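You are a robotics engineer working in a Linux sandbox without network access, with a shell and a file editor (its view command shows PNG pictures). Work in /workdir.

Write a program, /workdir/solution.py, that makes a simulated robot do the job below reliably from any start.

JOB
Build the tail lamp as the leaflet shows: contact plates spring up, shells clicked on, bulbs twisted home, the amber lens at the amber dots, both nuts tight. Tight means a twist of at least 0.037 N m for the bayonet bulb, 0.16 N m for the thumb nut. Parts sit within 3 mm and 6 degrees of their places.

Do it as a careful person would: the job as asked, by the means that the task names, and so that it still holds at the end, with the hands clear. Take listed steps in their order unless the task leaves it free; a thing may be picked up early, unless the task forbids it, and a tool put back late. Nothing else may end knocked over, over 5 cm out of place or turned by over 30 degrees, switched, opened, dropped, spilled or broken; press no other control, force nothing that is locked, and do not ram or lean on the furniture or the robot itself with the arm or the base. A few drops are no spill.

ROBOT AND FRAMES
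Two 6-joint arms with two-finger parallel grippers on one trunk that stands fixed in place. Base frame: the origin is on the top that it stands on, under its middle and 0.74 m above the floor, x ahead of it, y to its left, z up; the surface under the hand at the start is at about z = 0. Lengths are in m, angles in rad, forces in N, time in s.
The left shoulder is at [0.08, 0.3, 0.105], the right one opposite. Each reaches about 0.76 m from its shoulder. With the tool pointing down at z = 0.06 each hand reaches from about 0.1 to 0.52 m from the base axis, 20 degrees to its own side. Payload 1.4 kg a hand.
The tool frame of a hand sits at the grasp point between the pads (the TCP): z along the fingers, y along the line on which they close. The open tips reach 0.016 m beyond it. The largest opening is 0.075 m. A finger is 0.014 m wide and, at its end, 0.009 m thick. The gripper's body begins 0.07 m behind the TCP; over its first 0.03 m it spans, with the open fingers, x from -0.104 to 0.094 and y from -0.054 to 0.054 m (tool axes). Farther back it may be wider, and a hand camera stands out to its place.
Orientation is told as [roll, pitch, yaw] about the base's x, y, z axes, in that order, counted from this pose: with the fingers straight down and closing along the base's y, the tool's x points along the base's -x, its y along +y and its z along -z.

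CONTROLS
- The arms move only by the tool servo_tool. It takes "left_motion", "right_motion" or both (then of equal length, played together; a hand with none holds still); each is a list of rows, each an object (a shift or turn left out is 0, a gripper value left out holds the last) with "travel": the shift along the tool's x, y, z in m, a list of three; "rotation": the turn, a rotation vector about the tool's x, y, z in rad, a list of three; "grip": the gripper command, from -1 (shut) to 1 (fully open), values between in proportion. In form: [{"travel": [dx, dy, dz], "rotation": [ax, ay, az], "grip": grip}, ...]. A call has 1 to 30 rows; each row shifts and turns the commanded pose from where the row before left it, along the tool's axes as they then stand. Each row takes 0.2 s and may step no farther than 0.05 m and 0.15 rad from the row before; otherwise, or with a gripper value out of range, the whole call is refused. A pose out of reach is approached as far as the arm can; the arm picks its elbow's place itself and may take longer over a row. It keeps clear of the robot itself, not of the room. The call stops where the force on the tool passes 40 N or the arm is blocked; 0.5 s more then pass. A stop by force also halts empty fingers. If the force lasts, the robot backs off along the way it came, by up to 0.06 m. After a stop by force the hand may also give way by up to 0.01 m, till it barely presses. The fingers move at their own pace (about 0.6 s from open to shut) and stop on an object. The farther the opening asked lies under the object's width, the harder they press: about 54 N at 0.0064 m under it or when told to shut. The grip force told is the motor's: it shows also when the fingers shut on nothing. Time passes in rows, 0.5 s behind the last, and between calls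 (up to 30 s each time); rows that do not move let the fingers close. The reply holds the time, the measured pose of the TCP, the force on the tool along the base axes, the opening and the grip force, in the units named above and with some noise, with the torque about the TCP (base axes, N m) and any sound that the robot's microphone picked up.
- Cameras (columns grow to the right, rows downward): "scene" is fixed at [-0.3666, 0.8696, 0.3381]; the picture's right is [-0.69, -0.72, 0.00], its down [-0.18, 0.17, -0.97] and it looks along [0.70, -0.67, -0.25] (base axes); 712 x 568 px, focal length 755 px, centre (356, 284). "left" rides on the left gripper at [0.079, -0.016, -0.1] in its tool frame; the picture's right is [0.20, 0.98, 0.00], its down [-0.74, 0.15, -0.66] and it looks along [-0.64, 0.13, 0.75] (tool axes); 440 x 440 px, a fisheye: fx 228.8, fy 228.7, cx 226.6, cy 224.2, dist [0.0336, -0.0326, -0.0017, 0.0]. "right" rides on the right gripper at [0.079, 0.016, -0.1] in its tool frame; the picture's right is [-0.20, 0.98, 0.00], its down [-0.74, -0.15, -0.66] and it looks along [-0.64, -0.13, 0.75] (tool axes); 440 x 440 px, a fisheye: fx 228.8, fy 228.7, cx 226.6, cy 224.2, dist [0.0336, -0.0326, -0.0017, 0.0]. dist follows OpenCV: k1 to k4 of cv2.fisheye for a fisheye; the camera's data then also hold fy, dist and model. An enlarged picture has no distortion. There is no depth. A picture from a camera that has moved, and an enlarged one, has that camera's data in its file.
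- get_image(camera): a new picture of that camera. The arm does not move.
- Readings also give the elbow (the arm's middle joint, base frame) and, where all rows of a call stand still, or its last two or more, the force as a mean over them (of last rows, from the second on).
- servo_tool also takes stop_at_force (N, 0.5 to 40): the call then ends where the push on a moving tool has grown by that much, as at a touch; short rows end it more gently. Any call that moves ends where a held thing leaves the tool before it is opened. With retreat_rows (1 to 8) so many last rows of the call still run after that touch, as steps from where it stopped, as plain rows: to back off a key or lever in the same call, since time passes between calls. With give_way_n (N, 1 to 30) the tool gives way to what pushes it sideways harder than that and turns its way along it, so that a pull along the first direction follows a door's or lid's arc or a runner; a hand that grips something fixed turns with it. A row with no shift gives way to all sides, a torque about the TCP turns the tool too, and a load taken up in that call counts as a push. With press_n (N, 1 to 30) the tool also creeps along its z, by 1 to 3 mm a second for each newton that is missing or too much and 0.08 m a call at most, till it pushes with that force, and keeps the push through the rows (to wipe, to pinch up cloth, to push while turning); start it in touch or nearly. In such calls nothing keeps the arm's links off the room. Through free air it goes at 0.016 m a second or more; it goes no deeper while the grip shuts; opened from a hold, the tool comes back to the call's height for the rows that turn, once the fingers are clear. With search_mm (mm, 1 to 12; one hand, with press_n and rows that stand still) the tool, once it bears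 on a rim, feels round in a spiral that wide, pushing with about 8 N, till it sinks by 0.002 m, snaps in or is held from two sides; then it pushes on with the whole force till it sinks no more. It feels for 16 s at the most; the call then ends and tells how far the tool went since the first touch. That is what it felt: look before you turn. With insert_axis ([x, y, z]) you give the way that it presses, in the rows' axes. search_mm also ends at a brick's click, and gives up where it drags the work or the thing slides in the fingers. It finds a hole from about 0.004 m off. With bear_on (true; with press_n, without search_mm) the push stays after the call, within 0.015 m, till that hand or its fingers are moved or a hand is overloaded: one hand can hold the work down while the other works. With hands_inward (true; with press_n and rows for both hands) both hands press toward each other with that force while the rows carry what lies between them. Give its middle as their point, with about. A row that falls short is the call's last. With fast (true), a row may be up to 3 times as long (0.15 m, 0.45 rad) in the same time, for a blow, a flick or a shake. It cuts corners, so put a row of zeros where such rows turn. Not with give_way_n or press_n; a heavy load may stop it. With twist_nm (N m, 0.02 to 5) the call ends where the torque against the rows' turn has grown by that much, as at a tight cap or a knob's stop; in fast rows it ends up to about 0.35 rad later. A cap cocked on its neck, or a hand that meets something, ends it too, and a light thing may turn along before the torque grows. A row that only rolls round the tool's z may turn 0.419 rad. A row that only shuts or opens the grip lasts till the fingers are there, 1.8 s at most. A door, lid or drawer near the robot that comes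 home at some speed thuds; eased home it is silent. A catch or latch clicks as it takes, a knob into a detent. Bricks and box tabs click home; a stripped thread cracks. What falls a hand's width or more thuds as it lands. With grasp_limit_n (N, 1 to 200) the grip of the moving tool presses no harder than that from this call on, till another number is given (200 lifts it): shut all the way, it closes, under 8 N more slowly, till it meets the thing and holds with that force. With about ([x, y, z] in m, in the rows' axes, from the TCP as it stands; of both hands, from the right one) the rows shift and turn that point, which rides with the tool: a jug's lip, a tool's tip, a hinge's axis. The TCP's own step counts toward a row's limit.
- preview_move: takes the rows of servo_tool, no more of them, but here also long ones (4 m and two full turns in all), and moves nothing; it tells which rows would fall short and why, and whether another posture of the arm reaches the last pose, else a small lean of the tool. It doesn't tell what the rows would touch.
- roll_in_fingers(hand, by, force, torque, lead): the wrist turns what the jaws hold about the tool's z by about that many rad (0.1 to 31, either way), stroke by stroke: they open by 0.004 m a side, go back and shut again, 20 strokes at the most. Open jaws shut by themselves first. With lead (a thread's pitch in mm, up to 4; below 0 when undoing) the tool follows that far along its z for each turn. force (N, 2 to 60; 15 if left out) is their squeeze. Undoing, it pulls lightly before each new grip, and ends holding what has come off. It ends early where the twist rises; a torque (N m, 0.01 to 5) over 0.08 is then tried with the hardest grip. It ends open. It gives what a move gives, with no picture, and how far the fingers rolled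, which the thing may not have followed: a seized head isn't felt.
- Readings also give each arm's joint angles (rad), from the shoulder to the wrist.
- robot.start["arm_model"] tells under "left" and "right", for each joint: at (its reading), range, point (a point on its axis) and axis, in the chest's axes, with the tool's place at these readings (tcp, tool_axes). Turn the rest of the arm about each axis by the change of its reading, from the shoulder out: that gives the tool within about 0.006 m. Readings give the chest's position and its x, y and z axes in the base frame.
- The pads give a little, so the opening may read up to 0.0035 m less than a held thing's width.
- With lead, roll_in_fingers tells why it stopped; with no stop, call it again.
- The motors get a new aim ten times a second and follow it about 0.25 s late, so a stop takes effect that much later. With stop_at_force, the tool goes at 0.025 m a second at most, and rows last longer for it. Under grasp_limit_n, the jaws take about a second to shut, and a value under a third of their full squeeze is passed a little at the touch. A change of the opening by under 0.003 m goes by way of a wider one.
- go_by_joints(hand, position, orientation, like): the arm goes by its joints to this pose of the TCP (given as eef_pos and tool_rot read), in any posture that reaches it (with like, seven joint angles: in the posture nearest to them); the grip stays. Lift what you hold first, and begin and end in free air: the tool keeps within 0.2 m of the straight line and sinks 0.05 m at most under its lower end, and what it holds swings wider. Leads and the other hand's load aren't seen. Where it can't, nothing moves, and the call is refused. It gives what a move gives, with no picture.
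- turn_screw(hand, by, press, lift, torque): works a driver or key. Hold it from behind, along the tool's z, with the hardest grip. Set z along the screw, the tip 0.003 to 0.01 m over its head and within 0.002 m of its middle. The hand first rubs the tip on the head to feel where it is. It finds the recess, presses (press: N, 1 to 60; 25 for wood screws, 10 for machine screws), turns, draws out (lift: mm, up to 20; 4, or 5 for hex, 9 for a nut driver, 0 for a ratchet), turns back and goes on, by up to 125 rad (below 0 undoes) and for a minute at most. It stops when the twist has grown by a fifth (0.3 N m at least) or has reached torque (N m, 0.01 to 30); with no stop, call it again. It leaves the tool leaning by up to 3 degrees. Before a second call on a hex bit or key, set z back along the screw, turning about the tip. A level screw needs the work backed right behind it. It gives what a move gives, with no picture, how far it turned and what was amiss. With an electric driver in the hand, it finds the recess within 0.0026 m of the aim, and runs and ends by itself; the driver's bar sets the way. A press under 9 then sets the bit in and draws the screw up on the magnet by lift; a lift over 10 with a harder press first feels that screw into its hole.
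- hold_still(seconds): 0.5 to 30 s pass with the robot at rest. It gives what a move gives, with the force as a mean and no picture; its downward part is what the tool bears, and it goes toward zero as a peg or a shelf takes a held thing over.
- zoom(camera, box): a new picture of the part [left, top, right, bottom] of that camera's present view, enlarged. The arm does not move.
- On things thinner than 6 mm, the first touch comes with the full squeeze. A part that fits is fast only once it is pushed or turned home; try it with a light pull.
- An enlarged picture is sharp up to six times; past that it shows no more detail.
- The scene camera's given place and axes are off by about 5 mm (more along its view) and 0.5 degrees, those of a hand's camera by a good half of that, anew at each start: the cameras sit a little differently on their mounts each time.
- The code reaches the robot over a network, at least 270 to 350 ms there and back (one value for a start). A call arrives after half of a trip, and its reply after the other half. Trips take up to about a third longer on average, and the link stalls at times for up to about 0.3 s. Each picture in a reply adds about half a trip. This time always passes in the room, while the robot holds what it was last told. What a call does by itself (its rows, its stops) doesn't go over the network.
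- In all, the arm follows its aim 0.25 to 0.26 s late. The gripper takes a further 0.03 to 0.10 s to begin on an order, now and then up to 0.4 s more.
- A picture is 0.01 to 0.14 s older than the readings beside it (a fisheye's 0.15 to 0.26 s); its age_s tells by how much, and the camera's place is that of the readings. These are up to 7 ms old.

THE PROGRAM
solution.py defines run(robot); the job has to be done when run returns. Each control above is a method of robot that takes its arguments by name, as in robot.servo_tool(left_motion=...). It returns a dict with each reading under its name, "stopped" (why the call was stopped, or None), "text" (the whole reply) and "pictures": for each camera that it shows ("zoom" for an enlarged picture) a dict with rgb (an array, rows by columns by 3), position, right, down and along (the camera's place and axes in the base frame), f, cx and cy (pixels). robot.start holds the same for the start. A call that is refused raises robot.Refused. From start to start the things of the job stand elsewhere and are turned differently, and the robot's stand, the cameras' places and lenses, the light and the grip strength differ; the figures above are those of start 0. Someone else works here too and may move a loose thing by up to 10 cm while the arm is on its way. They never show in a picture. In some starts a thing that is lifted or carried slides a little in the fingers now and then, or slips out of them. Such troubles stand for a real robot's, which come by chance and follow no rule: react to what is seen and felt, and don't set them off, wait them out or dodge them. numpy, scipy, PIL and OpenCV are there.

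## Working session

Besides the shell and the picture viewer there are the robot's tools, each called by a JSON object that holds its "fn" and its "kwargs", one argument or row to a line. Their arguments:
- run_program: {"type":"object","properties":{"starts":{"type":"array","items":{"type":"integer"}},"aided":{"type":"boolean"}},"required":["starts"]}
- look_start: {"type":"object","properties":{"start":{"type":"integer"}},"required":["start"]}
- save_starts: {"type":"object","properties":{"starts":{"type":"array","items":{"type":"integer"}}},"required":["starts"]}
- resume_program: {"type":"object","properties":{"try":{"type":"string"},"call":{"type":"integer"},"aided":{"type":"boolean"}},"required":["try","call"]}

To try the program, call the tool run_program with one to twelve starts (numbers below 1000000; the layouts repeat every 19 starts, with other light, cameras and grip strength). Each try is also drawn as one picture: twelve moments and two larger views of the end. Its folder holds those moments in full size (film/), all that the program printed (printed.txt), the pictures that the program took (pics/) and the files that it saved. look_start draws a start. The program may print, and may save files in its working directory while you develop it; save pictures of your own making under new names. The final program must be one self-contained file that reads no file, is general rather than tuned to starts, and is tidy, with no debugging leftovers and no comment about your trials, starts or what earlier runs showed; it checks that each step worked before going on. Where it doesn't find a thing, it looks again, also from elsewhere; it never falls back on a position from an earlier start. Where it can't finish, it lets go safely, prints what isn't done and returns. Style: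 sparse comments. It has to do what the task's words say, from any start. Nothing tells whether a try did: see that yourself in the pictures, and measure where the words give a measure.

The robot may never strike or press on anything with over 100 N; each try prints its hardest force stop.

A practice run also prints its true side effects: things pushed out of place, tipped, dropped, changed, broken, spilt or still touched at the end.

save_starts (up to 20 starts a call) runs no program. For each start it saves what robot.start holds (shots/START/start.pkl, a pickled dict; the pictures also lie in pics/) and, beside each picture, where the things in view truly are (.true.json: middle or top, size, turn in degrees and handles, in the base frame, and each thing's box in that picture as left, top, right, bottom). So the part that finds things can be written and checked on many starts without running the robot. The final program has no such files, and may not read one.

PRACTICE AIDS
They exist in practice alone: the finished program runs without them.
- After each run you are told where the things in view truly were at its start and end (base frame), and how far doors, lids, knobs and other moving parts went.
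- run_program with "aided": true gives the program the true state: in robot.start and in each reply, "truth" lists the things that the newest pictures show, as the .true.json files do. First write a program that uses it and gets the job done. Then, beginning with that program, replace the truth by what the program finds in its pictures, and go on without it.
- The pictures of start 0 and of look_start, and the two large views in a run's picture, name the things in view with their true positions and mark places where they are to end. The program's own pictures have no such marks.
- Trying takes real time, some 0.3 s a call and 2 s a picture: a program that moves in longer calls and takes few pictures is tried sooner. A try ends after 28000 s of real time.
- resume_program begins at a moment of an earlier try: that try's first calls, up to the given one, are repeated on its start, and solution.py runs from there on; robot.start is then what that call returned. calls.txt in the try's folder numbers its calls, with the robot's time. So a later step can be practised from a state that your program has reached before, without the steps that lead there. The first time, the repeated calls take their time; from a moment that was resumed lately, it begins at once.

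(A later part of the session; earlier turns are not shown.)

```bash
cd /workdir; cat src/h_plan.py src/i_cell.py src/j_survey.py
```

```text
# ---------------------------------------------------------------- planning

class Room:
    """Distances to all that stands on the table, below zero inside it, from a map of heights."""
    CELL, LEVEL, CORNER, SHAPE = 3 * MM, 5 * MM, np.array([-0.15, -0.96]), (640, 320)

    def __init__(self, heights):
        layers, blocked, above = [], None, np.float32(1)
        for level in np.arange(0, 0.15, self.LEVEL):
            free = np.uint8(heights <= level + MM)
            if blocked is None or (free != blocked).any():
                outside, inside = (cv2.distanceTransform(mask, cv2.DIST_L2, 5) for mask in (free, 1 - free))
                blocked, distance = free, (outside - np.maximum(inside - 1, 0)) * self.CELL
            above = np.minimum(distance, np.maximum(above, 0) + self.LEVEL)
            layers.append(above)
        self.field = np.array(layers) - self.CELL / 2
        self.near = cv2.dilate(heights, np.ones((29, 29)))

    @classmethod
    def cells(cls, points):
        return (points[..., :2] - cls.CORNER) / cls.CELL

    @classmethod
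    def index(cls, points):
        i = np.clip(np.nan_to_num(np.round(cls.cells(points))), 0, np.array(cls.SHAPE[::-1]) - 1).astype(int)
        return i[..., 1], i[..., 0]

    @classmethod
    def under(cls, corners):
        mask = np.zeros(cls.SHAPE, np.uint8)
        return cv2.fillConvexPoly(mask, cv2.convexHull(np.int32(np.round(cls.cells(corners) * 8))), 1, shift=3) > 0

    @classmethod
    def add(cls, heights, corners):
        np.maximum(heights, corners[:, 2].max(), out=heights, where=cls.under(corners))

    def gaps(self, points):
        level = np.clip(np.nan_to_num(points[..., 2]) / self.LEVEL, 0, len(self.field) - 1).astype(int)
        return self.field[(level, *self.index(points))]

    def wrist_gaps(self, link, q):
        """How far the wrist's motors are above what stands near them."""
        _, _, points, axes = link.chain(q)
        motors = np.stack([points[..., 3, :], points[..., 4, :], points[..., 4, :] + 0.06 * axes[..., 4, :]], -2)
        return (motors[..., 2] - 0.045 - self.near[self.index(motors)]).min(-1)


def strain(arm, room, tools, opening, lift):
    """The costs of tool poses that are reached from lift above: infinite where out of reach or in something's way."""
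    cost = np.full(tools.p.shape[:-1], np.inf)
    corners = hull(opening)
    tips = corners[:, 2] > 0
    floor = tools.R[..., 2, :] @ corners.T + tools.p[..., 2:] - 5 * MM * ~tips
    left = (floor.min(-1) > 0) & (tools.z[..., 2] < -0.4)
    low, high = (arm.joints(tools.R[left], tools.p[left] + EZ * up) for up in (0, lift))
    margin = np.minimum(arm.link.margin(low), arm.link.margin(high))
    reached = margin > 2 * DEG
    left[left], q, margin = reached, low[reached], margin[reached]
    points = corners @ tools.R[left].transpose(0, 2, 1) + tools.p[left][:, None]
    gap = np.minimum(room.gaps(points) - 2 * MM * ~tips, np.where(tips, 1, floor[left] + 3 * MM)).min(1)
    cost[left] = (3 * np.exp(-margin / (4 * DEG)) + 4 * np.exp(-gap / (4 * MM)) + 0.05 * q[:, 5] ** 2
                  + np.where((gap > 1 * MM) & (room.wrist_gaps(arm.link, q) > 0), 0, np.inf))
    return cost


def opened(grasp, slack=10 * MM):
    return min(grasp.width + slack, OPENING)


def best_pick(arm, room, thing, grasp):
    """The cheapest way to take a thing with one of a grasp's spins: cost, tool pose in its frame, and opening."""
    spins = turns(grasp.spins if thing.upright else min(grasp.spins, 2)) @ grasp.pose
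    tools = thing.pose @ spins
    doubts = sum(3 * np.exp(((tools.R * R).sum((1, 2)) - 3) / 0.15) for hand, R in thing.tried if hand == arm.hand)
    options = []
    for slack, extra in ((22 * MM, 0), (11 * MM, 0.7)):
        costs = strain(arm, room, tools, opened(grasp, slack), 0.02) + extra + doubts
        options.append((costs.min(), spins[np.argmin(costs)], opened(grasp, slack)))
    return min(options, key=lambda option: option[0])


def longest_stroke(arm, room, seat, grasp):
    """For turning a part clockwise on its seat: the cost, the part's pose to begin at and the angle."""
    goals = seat @ turns(48)[::-1]
    tools = goals @ grasp.pose
    costs = strain(arm, room, tools, opened(grasp, 0), 0.016)
    order = np.argsort(np.nan_to_num(arm.joints(tools.R, tools.p)[:, 5], nan=9))
    runs = []
    for start in order[costs[order] < 5]:
        fine = np.roll(costs < 5, -start)
        runs.append((np.argmin(fine), start))
    count, start = max(runs, default=(0, 0))
    stroke = min(count - 1, 26) * 2 * np.pi / 48
    return (costs[start] / 3 + (2 / stroke) ** 2 if stroke > 0.5 else np.inf), goals[start], stroke


def best_end(arm, room, kind, seat, grasp):
    """The cheapest way to hold a part on its seat: the cost and the part's pose."""
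    if kind.twist:
        return longest_stroke(arm, room, seat, grasp)[:2] if grasp is kind.grasps[0] else (np.inf, seat)
    if not any(grasp is other for other in kind.grasps):
        return np.inf, seat
    goals = seat @ turns(2 if kind is FRAME else 24)
    costs = strain(arm, room, goals @ grasp.pose, opened(grasp), kind.fitting.halts[0] - kind.fitting.rest - 4 * MM)
    return costs.min(), goals[np.argmin(costs)]


def ways_to_lie(thing):
    """Poses to let a thing go in, each with the number of the pose it comes to rest in and a cost."""
    def way(R, end, cost=0.0, fall=0):
        return resting(thing.model, R).shifted(EZ * fall * MM), end, cost
    ways = [way(np.eye(3), 0)]
    if not thing.upright:
        heading = unit(flat(thing.pose.R[:, 1 if abs(thing.pose.R[2, 1]) < 0.7 else 0]))
        ways.append(way(np.array([heading, np.cross(EZ, heading), EZ]) @ thing.pose.R, 1))
        if thing.kind is CONTACT:
            ways += [way(rot(axis * k * a * DEG), 0, (a / 45) ** 4 + fall / 4, fall) for axis in (EX, EY) for k in (-1, 1)
                     for a, fall in ((20, 0), (45, 0), (54, 0), (62, 0), (54, 8), (60, 14))]
        elif thing.pose.z[2] < -0.7:
            ways += [way(rot(EY * thing.kind.lying * DEG), 2, fall / 4, fall) for fall in (0, 10)]
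    poses, ends, costs = zip(*ways)
    return stack(poses), np.array(ends), np.array(costs)


# hold: the tool's pose in the part's frame; goal: the part's pose when it is let go, on its seat if final.
Move = namedtuple("Move", "cost arm grasp hold opening goal final")


def plan(arms, room, thing, seat, spots):
    """The first move of the cheapest way to the seat; on the way the part may be put down at some of the spots."""
    kind = thing.kind
    options = [(arm, grasp) for arm in arms for grasp in kind.grasps + ([] if thing.upright else kind.side_grasps)]
    picks = [best_pick(arm, room, thing, grasp) for arm, grasp in options]
    ends = [best_end(arm, room, kind, seat, grasp) for arm, grasp in options]
    own = np.array([grasp.cost for _, grasp in options])
    to_take, to_end = np.array([pick[0] for pick in picks]) + own, np.array([end[0] for end in ends])

    def move(i, cost, goal, final):
        (arm, grasp), (_, hold, opening) = options[i], picks[i]
        return Move(to_take[i] + cost, arm, grasp, hold, opening, goal @ grasp.pose @ hold.inv, final)
    best = np.argmin(to_take + to_end)
    direct = move(best, *ends[best], True)
    if direct.cost < 5 or len(spots) == 0:
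        return direct

    ways, lands, extra = ways_to_lie(thing)
    places = stack([Pose(p=spot) for spot in spots])[:, None] @ turns(18) @ ways[:, None, None]
    handling = np.array([strain(arm, room, places @ grasp.pose, opened(grasp), 0.02) for arm, grasp in options])
    detour = 4 + 3 * (norm(spots - thing.middle) + norm(spots - seat.p) - norm(thing.middle - seat.p))
    to_go = to_end
    for _ in range(3):
        onward = (handling + (own + to_go)[:, None, None, None]).min(0)
        if kind.lying:
            level = np.abs(ways.z[:, 2]) > 0.9
            onward[level] = onward[level].min(-1, keepdims=True)
        total = (handling + onward[lands] + extra[:, None, None] + detour[:, None]).reshape(len(options), -1)
        to_go = np.minimum(to_end, total.min(1))
    best = np.argmin(to_take + total.min(1))
    goal = places[np.unravel_index(np.argmin(total[best]), places.p.shape[:-1])]
    return min(direct, move(best, total[best].min(), goal, False), key=lambda option: option.cost)
# ---------------------------------------------------------------- the robot and its table

GROUND = np.dstack([Room.CORNER + np.dstack(np.meshgrid(*map(np.arange, Room.SHAPE[::-1]))) * Room.CELL, np.zeros(Room.SHAPE)])


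class Cell:
    def __init__(self, robot):
        start = robot.start
        links = {hand: Linkage(start["arm_model"][hand], np.array(start["chest position"])) for hand in HANDS}
        mounts = {hand: read_pose(start, hand).inv @ View(start["pictures"][hand]).told for hand in HANDS}
        self.robot, self.belief, self.things, self.sounds = robot, Calibration(links, mounts), [], []
        self.arms = [Arm(self, hand, start) for hand in HANDS]
        self.fixtures, self.bare = np.zeros(Room.SHAPE, np.float32), np.zeros(Room.SHAPE, bool)
        self.robot_parts = [spokes(16) * 0.065 + EZ * 0.04, spokes(16) * 0.04 + EZ]
        for link in links.values():
            self.robot_parts += [link.base + spokes(16) * 0.06 + EZ * 0.16, link.base + block((-36, -100, 0), (36, 100, 22))]

    def call(self, name, **arguments):
        try:
            reply = getattr(self.robot, name)(**arguments)
        except self.robot.Refused as refusal:
            raise Failed(f"a call was refused: {refusal}") from refusal
        self.sounds += re.findall(r"\b(snap|pop|crack)\b", " ".join(re.findall(r"heard: (.*)", reply["text"])))
        for arm in self.arms:
            arm.update(reply)
        return reply

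    def span(self):
        """The range of y that the arms keep to: their own places and the work round the jig."""
        return min(self.belief.lamp().p[1] - 0.62, -0.45), max(self.belief.lamp().p[1] + 0.65, 0.45)

    def is_spurious(self, thing):
        """Whether a thing was seldom seen and the job has no part of its colour left over for it."""
        alike = [other for other in self.things if other.kind.shade == thing.kind.shade and other.votes > thing.votes]
        return thing.votes < 0.5 and len(alike) >= sum(len(kind.places) for kind in KINDS if kind.shade == thing.kind.shade)

    def room(self, without=None):
        heights, lamp = self.fixtures.copy(), self.belief.lamp()
        if without is not None:
            heights[Room.under(without.middle + spokes(12) * min(without.model.radius + 6 * MM, 0.04)) & (heights < 0.02)] = 0
        low, high = self.span()
        heights[(GROUND[..., 1] < low) | (GROUND[..., 1] > high + 0.1)] = 1
        solids = [lamp(block((-52, -165, 0), (52, 165, 8))), lamp(block((-29, -140, 0), (29, 140, 15.5)))]
        solids += [lamp(block((-3, y - 3, 0), (3, y + 3, 37))) for y in STUDS]
        for thing in self.things:
            if thing is not without and not self.is_spurious(thing):
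                solids += [thing.pose(solid) for solid in thing.model.solids()]
        for corners in solids + self.robot_parts:
            Room.add(heights, corners)
        return Room(heights)

    def seat(self, kind, y):
        return self.belief.lamp() @ Pose(p=[0, y * MM, kind.fitting.rest])

    def spots(self, room, thing):
        """Free places on the table where a part can be put down, spread out from it to the lamp and beyond."""
        if thing.kind is FRAME:
            return np.zeros((0, 3))
        free = np.minimum(cv2.distanceTransform(np.uint8(self.bare), cv2.DIST_L2, 5) * Room.CELL, room.field[0])
        reach = np.min([norm(GROUND - arm.link.base) for arm in self.arms], 0)
        worth = np.minimum(free - thing.model.radius, 0.045) * (reach > 0.19) * (reach < 0.5) * (GROUND[..., 0] > 0.12)
        worth -= 0.03 * np.minimum(norm(GROUND - thing.middle), norm(GROUND - self.belief.lamp().p)) * (worth > 0)
        spots = []
        while worth.max() > 0.012 and len(spots) < (40 if thing.upright else 14):
            spots.append(GROUND.reshape(-1, 3)[worth.argmax()])
            worth[norm(GROUND - spots[-1]) < (0.04 if thing.upright else 0.08)] = 0
        return np.array(spots).reshape(-1, 3)

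    def viewpoint(self, target, distance, used=()):
        """An arm and a pose with a clear view of a point, from another side than the camera places used."""
        room, choices = self.room(), []
        for arm in self.arms:
            out = unit(flat(target - arm.link.base))
            tools, costs = [], []
            for turn, lean, ahead in itertools.product(range(-105, 106, 35), range(-20, 61, 10), (0.0, 0.4)):
                R = rot(EZ * np.arctan2(out[1], out[0])) @ rot(-EY * lean * DEG) @ rot(EZ * turn * DEG) @ TOOL_DOWN
                tool = Pose(R, target - R @ unit([0.2 - ahead, 0, 1]) * distance)
                sight = target - tool(self.belief.mounts[arm.hand].p)
                repeat = sum(4 * np.exp(-(angle(sight, target - place) / 0.5) ** 2) for place in used)
                tools.append(tool)
                costs.append(((angle(sight, -EZ) - 0.55) / 0.3) ** 2 + (turn / 90) ** 2 + ahead + repeat
                             + 100 * max(0.08 - tool.p[2], 0) + 3 * norm(flat(target - arm.link.base)) + 0.3 * arm.parked)
            costs = costs + strain(arm, room, stack(tools), OPENING, 0)
            choices.append((costs.min(), arm, tools[np.argmin(costs)]))
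        cost, arm, tool = min(choices, key=lambda choice: choice[0])
        if np.isinf(cost):
            raise Failed("a place cannot be looked at")
        return arm, tool

    def park(self, arm):
        """Folds an arm up, swung as far from the other one as there is room."""
        side, (low, high) = np.sign(arm.link.base[1]), self.span()
        room = min(arm.link.base[1] - low if side < 0 else high - arm.link.base[1], 0.4)
        swing = np.arcsin(np.clip((room - 0.1) / 0.3, 0, 0.95))
        arm.travel(self.belief.tool(arm.hand, np.r_[side * swing, np.radians([-10, 99, 90, 0, 0])]), OPENING)
        arm.parked = True

    def engage(self, arm):
        """Makes way for an arm."""
        for other in self.arms:
            if other is not arm and not other.parked:
                self.park(other)
        arm.parked = False


# ---------------------------------------------------------------- surveying the table

TINT = np.array([[1 / 3, 1 / 3, 1 / 3], [-1, 0, 1], [-0.5, 1, -0.5]])
COARSE = GROUND[::2, ::2]

# The least and greatest width (mm) of a blob of each shade, and the height of its middle.
BLOBS = dict(amber=(35, 80, 30), red=(35, 80, 30), white=(35, 80, 30), slate=(22, 52, 20), brass=(7, 32, 9), dark=(13, 36, 5))
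Blob = namedtuple("Blob", "shade place width")

# Swing and posture (degrees) of the left arm from which its camera looks down on the table.
NEAR, MID, FAR = (-10, 99, 96, 0, 0), (-8, 82, 96, 15, 100), (12, 68, 96, -14, -105)
INNER = [(0, *MID), (-30, *MID), (-60, *MID), (-45, *FAR), (-15, *FAR), (-55, *NEAR), (-5, *NEAR)]
OUTER = [(15, *FAR), (45, *FAR), (75, *FAR), (85, *MID), (55, *MID), (25, *MID), (45, *NEAR)]


def disc(size):
    return cv2.getStructuringElement(cv2.MORPH_ELLIPSE, (int(size) | 1,) * 2)


def table_colour(views):
    ground = COARSE[::2, ::2].reshape(-1, 3)
    ground = ground[(np.abs(ground[:, 0] - 0.3) < 0.2) & (np.abs(ground[:, 1]) < 0.45)]
    colours = []
    for view in views:
        u = view.pixels(ground)
        colours.append(sample(view.log, u[view.shows(u) & (norm(ground - view.pose.p) < 0.45)]))
    return np.median(np.vstack(colours) @ TINT.T, 0)


def shades(view, table):
    """Masks of the colours that tell things apart, by lightness, blueness and greenness beyond the table's."""
    tints = np.float32(view.log @ TINT.T - table)
    light, blue, green = cv2.split(tints)
    _, soft_blue, soft_green = cv2.split(cv2.GaussianBlur(tints, (0, 0), 1.2))
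    amber = (blue < -1.1) & (green > 0)
    return dict(amber=amber, red=green < -0.3, brass=(green > 0.09) & (blue < -0.22) & ~amber,
                white=(soft_blue > 0.12) & (soft_blue < 0.29) & (light > -0.25),
                slate=(blue > 0.27) & (blue < 0.6) & (green < 0) & (light > -1),
                dark=(light < -0.75) & (blue > -0.35), jig=blue > 0.6,
                grey=(soft_blue > 0.07) & (soft_blue < 0.3) & (light > -0.9) & (light < 0.1),
                wood=(soft_blue < -0.2) & (np.abs(soft_green) < 0.09),
                table=(soft_blue > -0.15) & (soft_blue < 0.09) & (np.abs(soft_green) < 0.05) & (light > -0.75))


def blobs(view, masks):
    found = []
    for shade, (least, most, z) in BLOBS.items():
        mask = cv2.morphologyEx(np.uint8(masks[shade] & (view.hidden == 0)), cv2.MORPH_CLOSE, disc(5 if shade == "dark" else 3))
        _, _, boxes, centres = cv2.connectedComponentsWithStats(cv2.morphologyEx(mask, cv2.MORPH_OPEN, disc(3)))
        for (x, y, w, h, area), centre in zip(boxes[1:], centres[1:]):
            place = view.on_plane(centre, z * MM)
            size = 1 / view.scale(place) / MM
            width = 2 * np.sqrt(area / np.pi) * size
            if least < width < most and max(w, h) * size < 1.4 * most and norm(place - view.pose.p) < 0.5:
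                found.append(Blob(shade, place, width))
    return found


def from_above(view, images, z):
    """Images of a view laid on the coarse ground grid at a height; zero where the view does not show it."""
    u = view.pixels(COARSE + EZ * z)
    shown = view.shows(u) & (norm(COARSE - view.pose.p) < 0.55)
    return np.array([sample(np.float32(image), u) * shown for image in images])


def best_rectangle(evidence, half):
    """Where a rectangle holds most evidence and its surroundings least: a score and its pose."""
    along = steps(np.hypot(*half) + 0.015, 2 * Room.CELL)
    grid, tries = np.dstack(np.meshgrid(along, along)), []
    for yaw in np.arange(-90, 90, 4) * DEG:
        outside = (np.abs(grid @ rot(EZ * yaw)[:2, :2]) - half).max(-1)
        kernel = np.float32(np.where(outside < 0, 1, -1.0 * (outside < 0.015)))
        score = cv2.filter2D(np.float32(evidence), -1, kernel, borderType=cv2.BORDER_CONSTANT) / (outside < 0).sum()
        tries.append((score.max(), Pose(rot(EZ * yaw), COARSE.reshape(-1, 3)[score.argmax()])))
    return max(tries, key=lambda t: t[0])


def visit(cell, arm, stations):
    """Pictures from those stations that lie within the span of the work."""
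    side, views = np.sign(arm.link.base[1]), []
    low, high = cell.span()
    for station in stations:
        q = np.radians(station) * [side, 1, 1, 1, side, side]
        _, tip, points, axes = arm.link.chain(q)
        ends = np.array([tip, points[4] + 0.06 * axes[4]])[:, 1]
        if station in INNER or (ends.min() - 0.06 > low and ends.max() < high):
            if not views and arm.tool.p[2] < 0.11:
                arm.travel(cell.belief.tool(arm.hand, q), OPENING)
            else:
                arm.follow(np.linspace(arm.q, q, 30), OPENING)
            views.append((arm, arm.look()))
    return views


def find_lamp(cell, views):
    """Finds the blue jig, calibrates both arms on it and tells its ends apart by the amber dots."""
    belief = cell.belief
    maps = []
    for arm, view in views:
        masks = shades(view, arm.table)
        maps.append(from_above(arm.unblocked(view), [np.where(masks["jig"], 1, np.where(masks["dark"], 0.3, -1))], 8 * MM)[0])
    bluest = np.argsort([-(evidence > 0.5).sum() for evidence in maps])[:4]
    _, pose, first = max(((*best_rectangle(maps[i], (0.052, 0.165)), views[i][1]) for i in bluest), key=lambda t: t[0])
    belief.x[:3] = *pose.p[:2], unrot(pose.R)[2]

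    def worth(arm, view):
        return len(in_picture(arm.unblocked(view), LAMP, belief.lamp())[0]) / norm(view.pose.p - belief.lamp().p)
    sighted = []
    for arm, view in sorted(views, key=lambda pair: -worth(*pair) - 1e4 * (pair[1] is first)):
        belief.forget(arm.hand, np.ones(6))
        if worth(arm, view) > 300 and arm.sight_lamp(view, 50):
            sighted.append((arm, view))
    for hand in HANDS:
        belief.forget(hand, np.ones(6))
    if len(sighted) < 2:
        raise Failed("the lamp's back is not to be seen")
    dots = np.array([[(x, k * 108, 16) for x in (-18, 18)] for k in (1, -1)]) * MM
    warmth = []
    for arm, view in sighted:
        view = arm.unblocked(view)
        u = view.pixels(belief.lamp()(dots))
        warmth.append(np.where(view.shows(u), sample(view.log, u) @ TINT[1], np.nan))
    belief.x[2] += np.pi * np.argmin(np.nanmedian(np.array(warmth).transpose(1, 0, 2).reshape(2, -1), 1))


def map_ground(cell, bare, wood):
    """Boards are low; anything wide is taken to be as high as a carton and to rise behind, as the leaflet does."""
    bare, wood = (cv2.resize(np.uint8(mask), Room.SHAPE[::-1], interpolation=cv2.INTER_NEAREST) for mask in (bare, wood))
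    _, labels, boxes, _ = cv2.connectedComponentsWithStats(cv2.morphologyEx(bare, cv2.MORPH_OPEN, disc(5)), connectivity=4)
    cell.bare = labels == 1 + np.argmax(boxes[1:, 4])
    taken = ~cell.bare & ~Room.under(cell.belief.lamp()(block((-60, -175, 0), (60, 175, 0)))) & (GROUND[..., 0] > 0.13)
    wide = cv2.morphologyEx(np.uint8(taken), cv2.MORPH_OPEN, disc(0.095 / Room.CELL))
    for _ in range(7):
        wide = cv2.dilate(wide, np.ones((3, 3))) & taken
    cell.fixtures = np.float32(np.where(wide, 0.135 + Room.CELL * np.cumsum(wide, 1), 0.01 * wood))


def likely_kind(shade, width):
    return THUMB if shade == "brass" and width > 19.5 else next(kind for kind in KINDS if kind.shade == shade)


def plausible(cell, shade, place):
    """Whether a blob may be a loose part rather than a bit of the robot, the lamp or the surroundings."""
    x, y, _ = np.abs(cell.belief.lamp().inv(place))
    low, high = cell.span()
    on_lamp = x < 0.036 and y < 0.146 and (shade == "dark" or min(abs(y - 0.108), y, abs(y - 0.066)) < 0.012 and x < 0.024)
    on_robot = any(Room.under(corners)[Room.index(place)] for corners in cell.robot_parts)
    return not (on_lamp or on_robot) and place[0] > 0.02 and low < place[1] < high and cell.fixtures[Room.index(place)] < 0.1


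def note_blobs(cell, found, seen):
    """Adds a thing for each cluster of blobs that no bigger thing accounts for."""
    clusters = []
    for blob in found:
        near = [c for c in clusters if c[0].shade == blob.shade and norm(np.median([b.place for b in c], 0) - blob.place) < 0.024]
        (near[0] if near else clusters.append([]) or clusters[-1]).append(blob)
    for cluster in sorted(clusters, key=lambda c: (list(BLOBS).index(c[0].shade), -len(c))):
        shade, place = cluster[0].shade, flat(np.median([blob.place for blob in cluster], 0))
        row, column = Room.index(place)
        votes = len(cluster) / (seen[row // 2, column // 2] + 1)
        covered = any(np.min(norm(flat(thing.points - place))) < 0.012 or norm(flat(thing.middle - place)) < 0.03
                      if thing.kind is not FRAME else (np.abs(thing.pose.inv(place))[:2] < (0.045, 0.15)).all()
                      for thing in cell.things)
        if votes > 0.2 and not covered and plausible(cell, shade, place):
            cell.things.append(Thing(likely_kind(shade, np.median([blob.width for blob in cluster])), Pose(p=place), votes))


def note_bezel(cell, views, evidence):
    low, high = cell.span()
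    evidence = evidence * (cell.fixtures[::2, ::2] < 0.05) * (COARSE[..., 0] > 0.1) * (COARSE[..., 1] > low) * (COARSE[..., 1] < high)
    for _ in range(3):
        _, pose = best_rectangle(evidence, (0.029, 0.138))
        evidence[Room.under(pose(block((-40, -150, 0), (40, 150, 0))))[::2, ::2]] = 0
        pose = pose.shifted(EZ * 0.014)
        shown = sorted(views, key=lambda view: -len(in_picture(view, BEZEL, pose)[0]) / norm(view.pose.p - pose.p))
        for view in shown[:3]:
            fit = locate(view, BEZEL, pose, spread([0.02, 0.02, 0.008], [2 * DEG, 2 * DEG, 6 * DEG]), 0.035, 0.01, 6 * DEG)
            if fit.share > 0.55 and fit.count > 100:
                cell.things.append(Thing(FRAME, fit.pose, 1.0))
                return


def survey(cell, first=False):
    """Looks over the whole table with both hands, maps it and notes every loose thing anew."""
    views = []
    for stations in (INNER, OUTER):
        for arm in cell.arms:
            if not first:
                cell.engage(arm)
            views += visit(cell, arm, stations)
        if first and stations is INNER:
            for arm in cell.arms:
                arm.table = table_colour([arm.unblocked(view) for owner, view in views if owner is arm])
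            find_lamp(cell, views)
    cell.things = [thing for thing in cell.things if thing.seat is not None]
    sums, found, clear = 0, [], []
    for arm, view in views:
        masks = shades(view, arm.table)
        clear.append(arm.unblocked(view))
        found += blobs(clear[-1], masks)
        sums += np.vstack([from_above(clear[-1], [masks["table"], masks["wood"], masks["grey"] | True], 0),
                           from_above(clear[-1], [masks["grey"] - 0.5 * masks["table"]], 0.017)])
    table, wood, seen, grey = sums
    if first:
        map_ground(cell, table > 0.35 * seen, wood > 0.5 * seen)
    if not any(thing.kind is FRAME for thing in cell.things):
        note_bezel(cell, clear, grey / np.maximum(seen, 2))
    note_blobs(cell, found, seen)
```

```bash
cd /workdir; cat src/k_examine.py src/l_handle.py src/n_job.py
```

```text
# ---------------------------------------------------------------- recognising a part from close by

def plate_guesses(view, dark, place):
    """The poses that put three of a contact plate's rivets on copper spots and explain its black disc best."""
    size = view.scale(place) * MM
    inside = cv2.morphologyEx(np.uint8(dark & (view.hidden == 0)), cv2.MORPH_OPEN, disc(1.5 * size))
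    inside = cv2.erode(cv2.dilate(inside, disc(9 * size)), disc(11 * size))
    warmth = (view.smooth[..., 0] - view.smooth[..., 2]) * inside
    copper = cv2.GaussianBlur(warmth, (0, 0), 1.2 * size) - cv2.GaussianBlur(warmth, (0, 0), 2.6 * size)
    spots = np.argwhere((copper == cv2.dilate(copper, disc(6 * size))) & (copper > 0.5))[:, ::-1]
    spots = spots[norm(spots - view.pixels(place)) < 18 * size]
    spots = spots[np.argsort(-copper[spots[:, 1], spots[:, 0]])[:6]]
    if len(spots) < 3:
        return []
    frame = turn_onto(EZ, place - view.pose.p)
    rays = view.rays(spots) @ frame
    seen = np.array(list(itertools.combinations(rays[:, :2] / rays[:, 2:], 3)))
    triples = np.array(list(itertools.permutations(PLATE.rivets * MM + EZ, 3)))
    affine = np.linalg.solve(triples[:, None], seen).reshape(-1, 3, 2)
    _, stretch, axes = np.linalg.svd(affine[:, :2].transpose(0, 2, 1))
    distance = 1 / stretch[:, :1]
    slant = axes[:, 1] * np.sqrt(1 - (stretch[:, 1:] * distance) ** 2 + 1e-9)
    xy = np.concatenate([np.dstack([affine[:, :2] * distance[..., None], k * slant]) for k in (-1, 1)])
    R = frame @ np.dstack([xy[:, 0], xy[:, 1], np.cross(xy[:, 0], xy[:, 1])])
    face = view.pose.p + np.tile(np.c_[affine[:, 2] * distance, distance], (2, 1)) @ frame.T
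    up = R[..., 2] @ frame[:, 2] < 0
    poses = Pose(R, face - R[..., 2] * 4 * MM * up[:, None])

    def seen_at(image, points, origins):
        return sample(np.float32(image), view.pixels(points * MM @ R.transpose(0, 2, 1) + origins[:, None])).mean(1)
    score = (2 * seen_at(np.clip(copper / copper.max() * 2, -1, 1), PLATE.rivets, face) + seen_at(dark, spokes(24) * 12, face)
             - seen_at(dark, spokes(24) * 16, poses.p + R[..., 2] * 2 * MM) - (np.abs(face[:, 2] - 0.012) > 0.03))
    guesses = []
    for i in np.argsort(-score)[:80]:
        if len(guesses) < 14 and all(norm(poses[i].minus(other)[3:]) > 10 * DEG for other in guesses):
            guesses.append(poses[i])
    return guesses + [Pose(turn_onto(pose.z, EZ) @ pose.R, pose.p) for pose in guesses if pose.z[2] > 0.8][:3]


def round_guesses(view, kind, place):
    """The poses in which a turned part may stand or lie where a blob of its colour is seen."""
    lying = [spin.R @ rot(EY * kind.lying * DEG) for spin in turns(24)]
    poses = [resting(kind.model, R) for R in [np.eye(3), rot(EX * np.pi)] + lying]
    coloured = EZ * 9 * MM if kind is LIGHT else kind.model.middle
    return [pose.shifted(flat(view.on_plane(view.pixels(place), pose(coloured)[2]) - pose(coloured))) for pose in poses]


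def merit(fit):
    return fit.count * (1.5 - 0.5 / max(fit.share, 0.01)) * (1.25 if fit.pose.z[2] > 0.7 else 1)


def recognise(view, table, blob):
    """The kind and the fit that explain a close view of a blob best."""
    size = view.scale(blob.place) * MM
    if blob.shade == CONTACT.shade:
        guesses = plate_guesses(view, shades(view, table)["dark"], blob.place)
        for _ in range(2):
            fits = [(CONTACT, fit_edges([view], PLATE, pose, spread(8 * MM, 10 * DEG), 1.5 * size)) for pose in guesses]
            guesses = [fit.pose for _, fit in sorted(fits, key=lambda pair: -merit(pair[1]))[:6]]
    else:
        guesses = [(kind, pose) for kind in KINDS if kind.shade == blob.shade for pose in round_guesses(view, kind, blob.place)]
        scores = [slide_edges(view, kind.model, pose, 9 * size, 0.6 * size)[1] + (pose.z[2] > 0.9) for kind, pose in guesses]
        fits = []
        for kind, pose in [guesses[i] for i in np.argsort(scores)[::-1][:6]]:
            sway = 1 * DEG + 6 * DEG * EZ * (abs(pose.z[2]) < 0.9)
            fits.append((kind, locate(view, kind.model, pose, spread([0.01, 0.01, 0.004], sway), 0.01, 0.012)))
    return max(fits, key=lambda pair: merit(pair[1]), default=(None, Fit(None, 0.0, 0, None)))


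def sight_thing(arm, thing, across, least=0.42, askew=False):
    """Looks closely at a thing that lies where it is believed, give or take across, and corrects its pose."""
    view = arm.unblocked(arm.look() if thing.kind is FRAME else arm.zoom(thing.points, across + 4 * MM), thing)
    doubt = arm.belief.doubt(arm.belief.slopes(arm.hand, view.q, lambda x: thing.pose))
    tilt = (0.5 if thing.pose.z[2] > 0.999 and not askew else 3) * DEG
    spin = (0.5 if isinstance(thing.model, Round) and thing.upright else 6) * DEG
    doubt += np.diag([across, across, (3 if askew else 1.5) * MM, tilt, tilt, spin]) ** 2
    fit = locate(view, thing.model, thing.pose, np.linalg.inv(doubt), across, 2 * np.sqrt(doubt[2, 2]))
    if fit.share > least:
        thing.pose = fit.pose
    return fit.share > least


def sight_held(arm, view=None, known=False):
    """Measures how the held thing sits in the fingers, between which it may have slid or swung."""
    thing = arm.held
    thing.pose = arm.tool @ arm.grasp
    view = arm.unblocked(view or (arm.look() if thing.kind is FRAME else arm.zoom(thing.points, 9 * MM)), thing)
    tool = arm.belief.tool(arm.hand, view.q)
    axes = np.kron(np.eye(2), tool.R)

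    def prior(slide, swing):
        return axes @ spread([slide, 0.7 * MM, slide], [1 * DEG, swing, 1 * DEG]) @ axes.T
    best = locate(view, thing.model, tool @ arm.grasp, prior((1 if known else 2.5) * MM, 1.5 * DEG), 4 * MM, 4 * MM)
    if best.share < 0.6 or thing.kind is FRAME:
        pinch = Pose(p=EZ * 9 * MM)
        for swing in np.radians([0, -5, 5, -10, 10, -18, 18] + [-28, 28, -40, 40] * (thing.kind is not FRAME)):
            pose = tool @ pinch @ Pose(rot(EY * swing)) @ pinch.inv @ arm.grasp
            fit = locate(view, thing.model, pose, prior(5 * MM, 4 * DEG), 10 * MM, 5 * MM * (swing == 0))
            if fit.count > 1.1 * best.count and fit.share > best.share:
                best = fit
    if best.share > 0.35:
        arm.grasp, thing.pose = tool.inv @ best.pose, best.pose
    return best.share > 0.35


def unclaimed_blobs(cell, arm, view, thing):
    """Blobs of a thing's colour near where it was that are no other thing's, the nearest first."""
    def claimed(blob):
        gap = min(norm(flat(blob.place - thing.middle)), 0.03)
        return any(norm(flat(blob.place - other.middle)) < gap for other in cell.things
                   if other.kind.shade == blob.shade and other is not thing)
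    found = [blob for blob in blobs(view, shades(view, arm.table)) if blob.shade == thing.kind.shade
             and norm(blob.place - thing.middle) < 0.14 and plausible(cell, blob.shade, blob.place) and not claimed(blob)]
    return sorted(found, key=lambda blob: norm(blob.place - thing.middle))


def examine(cell, thing):
    """Looks at a thing, from several sides if need be, till its kind and pose are sure; forgets it if they are not."""
    used, thing.sure = [], False
    for _ in range(3 if thing.votes > 0.4 else 1):
        arm, tool = cell.viewpoint(thing.middle, 0.08, used)
        cell.engage(arm)
        used.append(tool(arm.belief.mounts[arm.hand].p))
        with contextlib.suppress(Failed):
            arm.travel(tool, OPENING)
        if thing.kind is FRAME:
            thing.sure = sight_thing(arm, thing, 0.03, 0.55)
        else:
            for blob in unclaimed_blobs(cell, arm, arm.unblocked(arm.look(), thing), thing)[:2]:
                view = arm.zoom(blob.place[None], np.hypot(thing.model.radius, thing.model.height / 2) + 0.012)
                kind, fit = recognise(arm.unblocked(view, thing), arm.table, blob)
                if fit.share > 0.5:
                    thing.kind, thing.pose, thing.sure = kind, fit.pose, True
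                    break
        if thing.sure:
            if angle(thing.pose.z, EZ) < 6 * DEG:
                thing.pose.R = turn_onto(thing.pose.z, EZ) @ thing.pose.R
            thing.votes = 1.0
            return
    cell.things.remove(thing)


# ---------------------------------------------------------------- handling parts

def above(arm, tool, height):
    """The pose over a tool pose at which the hand and its load are at a height."""
    return arm.belief.tool(arm.hand, arm.raised(tool, height, arm.body()))


def holds(arm, width):
    return arm.held is not None and abs(arm.opening + 1.5 * MM - width) < 4 * MM


def take(cell, thing, move):
    arm, name = move.arm, thing.kind.name
    cell.engage(arm)
    thing.tried.append((arm.hand, (thing.pose @ move.hold).R))
    arm.travel(above(arm, thing.pose @ move.hold, thing.top + 0.015), move.opening)
    if not sight_thing(arm, thing, 15 * MM):
        raise Failed(f"the {name} is not where it was")
    tool = thing.pose @ move.hold
    up = unit(EZ - tool.R[:, 1] * tool.R[2, 1])
    arm.line(tool.shifted(up * (10 * MM + max(thing.top - tool(EZ * 0.016)[2] - 0.015, 0))), step=8 * MM)
    if not sight_thing(arm, thing, 5 * MM):
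        raise Failed(f"the {name} is not where it was")
    tool = thing.pose @ move.hold
    arm.line(tool.shifted(up * 5 * MM), tool, step=5 * MM)
    if norm(tool.minus(arm.tool)[:3]) > 1.5 * MM:
        arm.line(tool)
    arm.grip(0, grasp_limit_n=thing.kind.squeeze)
    arm.held, arm.grasp = thing, move.hold.inv
    if holds(arm, move.grasp.width):
        arm.line(arm.tool.shifted(EZ * 0.022), step=6 * MM)
        if sight_held(arm) and norm((arm.grasp @ move.hold).p) < 9 * MM:
            thing.tried = []
            return
        arm.line(tool.shifted(EZ * 2 * MM), step=6 * MM, free=False)
    arm.held, thing.pose = None, tool @ move.hold.inv
    raise Failed(f"the fingers missed the {name}")


def let_go(arm, thing):
    """Opens the hand a little and lifts it clear of a thing."""
    arm.held = None
    arm.grip(min(arm.opening + 14 * MM, OPENING))
    arm.line(above(arm, arm.tool, thing.top + 0.012), step=8 * MM)


def put_down(arm, goal):
    thing = arm.held
    arm.travel(goal.shifted(EZ * 0.02) @ arm.grasp.inv)
    sight_held(arm, known=True)
    if goal(np.vstack(thing.model.solids()))[:, 2].min() > 3 * MM and not thing.upright:
        arm.line(goal @ arm.grasp.inv, step=5 * MM)
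    else:
        arm.line(goal.shifted(EZ * 6 * MM) @ arm.grasp.inv, step=5 * MM)
        arm.press(3, 0.012)
    thing.pose, thing.sure = arm.tool @ arm.grasp, False
    let_go(arm, thing)


def free_place(cell, arm):
    """Where the held thing is most easily put down as it is held, if anywhere."""
    thing, room = arm.held, cell.room(arm.held)
    spots = cell.spots(room, thing)
    if len(spots):
        goals = stack([Pose(p=spot) for spot in spots])[:, None] @ turns(12) @ resting(thing.model, thing.pose.R)
        costs = strain(arm, room, goals @ arm.grasp.inv, arm.opening + 14 * MM, 0.02) + 5 * norm(goals.p - thing.pose.p)
        if np.isfinite(costs.min()):
            return goals[np.unravel_index(np.argmin(costs), costs.shape)]
    return None


def recover(cell, thing, move, origin):
    """After a mishap: leaves the hand empty and clear, and the thing to be looked at anew."""
    arm, thing.sure = move.arm, False
    for back in (False, True):
        if holds(arm, move.grasp.width) and (thing.kind is not CONTACT or sight_held(arm)):
            thing.pose = arm.tool @ arm.grasp
            with contextlib.suppress(Failed):
                return put_down(arm, origin if back else free_place(cell, arm) or origin)
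    if arm.held:
        thing.pose = Pose(p=flat(arm.tool(arm.grasp.p))) if thing.kind is not FRAME else arm.tool @ arm.grasp
        if holds(arm, move.grasp.width) and thing.kind is not CONTACT:
            arm.press(3, 0.06)
    let_go(arm, thing)


# ---------------------------------------------------------------- the job

def empty_places(cell, kind):
    return [y for y in kind.places if not any(thing.kind is kind and thing.seat == y for thing in cell.things)]


def choose(cell, kind):
    """The next part and its place: the farthest place and the nearest part, but others after a setback."""
    empty = empty_places(cell, kind)
    alike = sorted((thing for thing in cell.things if thing.seat is None and thing.kind.shade == kind.shade
                    and (thing.kind is kind or not thing.sure)), key=lambda thing: (thing.kind is not kind, -thing.votes))
    if not alike:
        return None, None
    loose = [thing for thing in alike[:len(empty)] if thing.kind is alike[0].kind and thing.votes >= 0.5 * alike[0].votes]
    for thing, y in itertools.product(loose, empty):
        if norm(flat(thing.middle - cell.seat(kind, y).p)) < 0.03:
            return thing, y
    empty.sort(key=lambda y: -norm(cell.seat(kind, y).p - np.mean([thing.middle for thing in loose], 0)))
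    thing = min(loose, key=lambda thing: norm(thing.middle - cell.seat(kind, empty[0]).p) - 0.1 * thing.sure
                + thing.setbacks // 2)
    return thing, empty[thing.setbacks // 2 % len(empty)]


def find_move(cell, thing, seat):
    """Plans the next move. With none, what is in the way is looked at, and later less room is asked for."""
    room = cell.room(thing)
    spots = cell.spots(room, thing)
    for _ in range(1 + min(thing.setbacks // 2, 2)):
        move = plan(cell.arms, room, thing, seat, spots)
        if np.isfinite(move.cost):
            return move
        room.field += 2.5 * MM
    thing.sure = False
    for other in cell.things[:]:
        near = min(norm(flat(other.middle - place)) for place in (thing.middle, seat.p)) < 0.08
        if near and other is not thing and not other.sure and not cell.is_spurious(other):
            examine(cell, other)
    raise Failed(f"the {thing.kind.name} cannot be reached")


def advance(cell, thing, y):
    """Takes a part across the table toward its place, or fits it."""
    lowest = thing.points[:, 2].min()
    origin = thing.pose = thing.pose.shifted(-EZ * lowest * (lowest < 4 * MM))
    move = find_move(cell, thing, cell.seat(thing.kind, y))
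    try:
        take(cell, thing, move)
        if move.final:
            FITTERS.get(thing.model, Fitter)(move, y).run()
        else:
            put_down(move.arm, move.goal)
    except Failed:
        recover(cell, thing, move, origin)
        raise


def fill(cell, kind):
    trouble = None
    for _ in range(10 + 10 * len(kind.places)):
        if not empty_places(cell, kind):
            return
        thing, y = choose(cell, kind)
        try:
            if thing is None:
                survey(cell)
            elif not thing.sure:
                examine(cell, thing)
            else:
                advance(cell, thing, y)
        except Failed as error:
            trouble = error
            if thing is not None:
                thing.setbacks += 1
    if empty_places(cell, kind):
        raise trouble or Failed(f"no {kind.name} is to be found")


def run(robot):
    cell = Cell(robot)
    try:
        for arm in cell.arms:
            arm.sight_fingers(arm.view(robot.start["pictures"][arm.hand]))
        survey(cell, first=True)
        for kind in KINDS:
            fill(cell, kind)
    except Failed as error:
        print("Stopped:", error)
    for arm in cell.arms:
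        if not arm.parked:
            with contextlib.suppress(Failed):
                cell.park(arm)
    undone = [f"{len(empty_places(cell, kind))} x {kind.name}" for kind in KINDS if empty_places(cell, kind)]
    undone += [f"a {thing.kind.name} may not be tight" for thing in cell.things if thing.seat is not None and not thing.firm]
    print("Not done: " + ", ".join(undone) if undone else "The tail lamp is built.")
```

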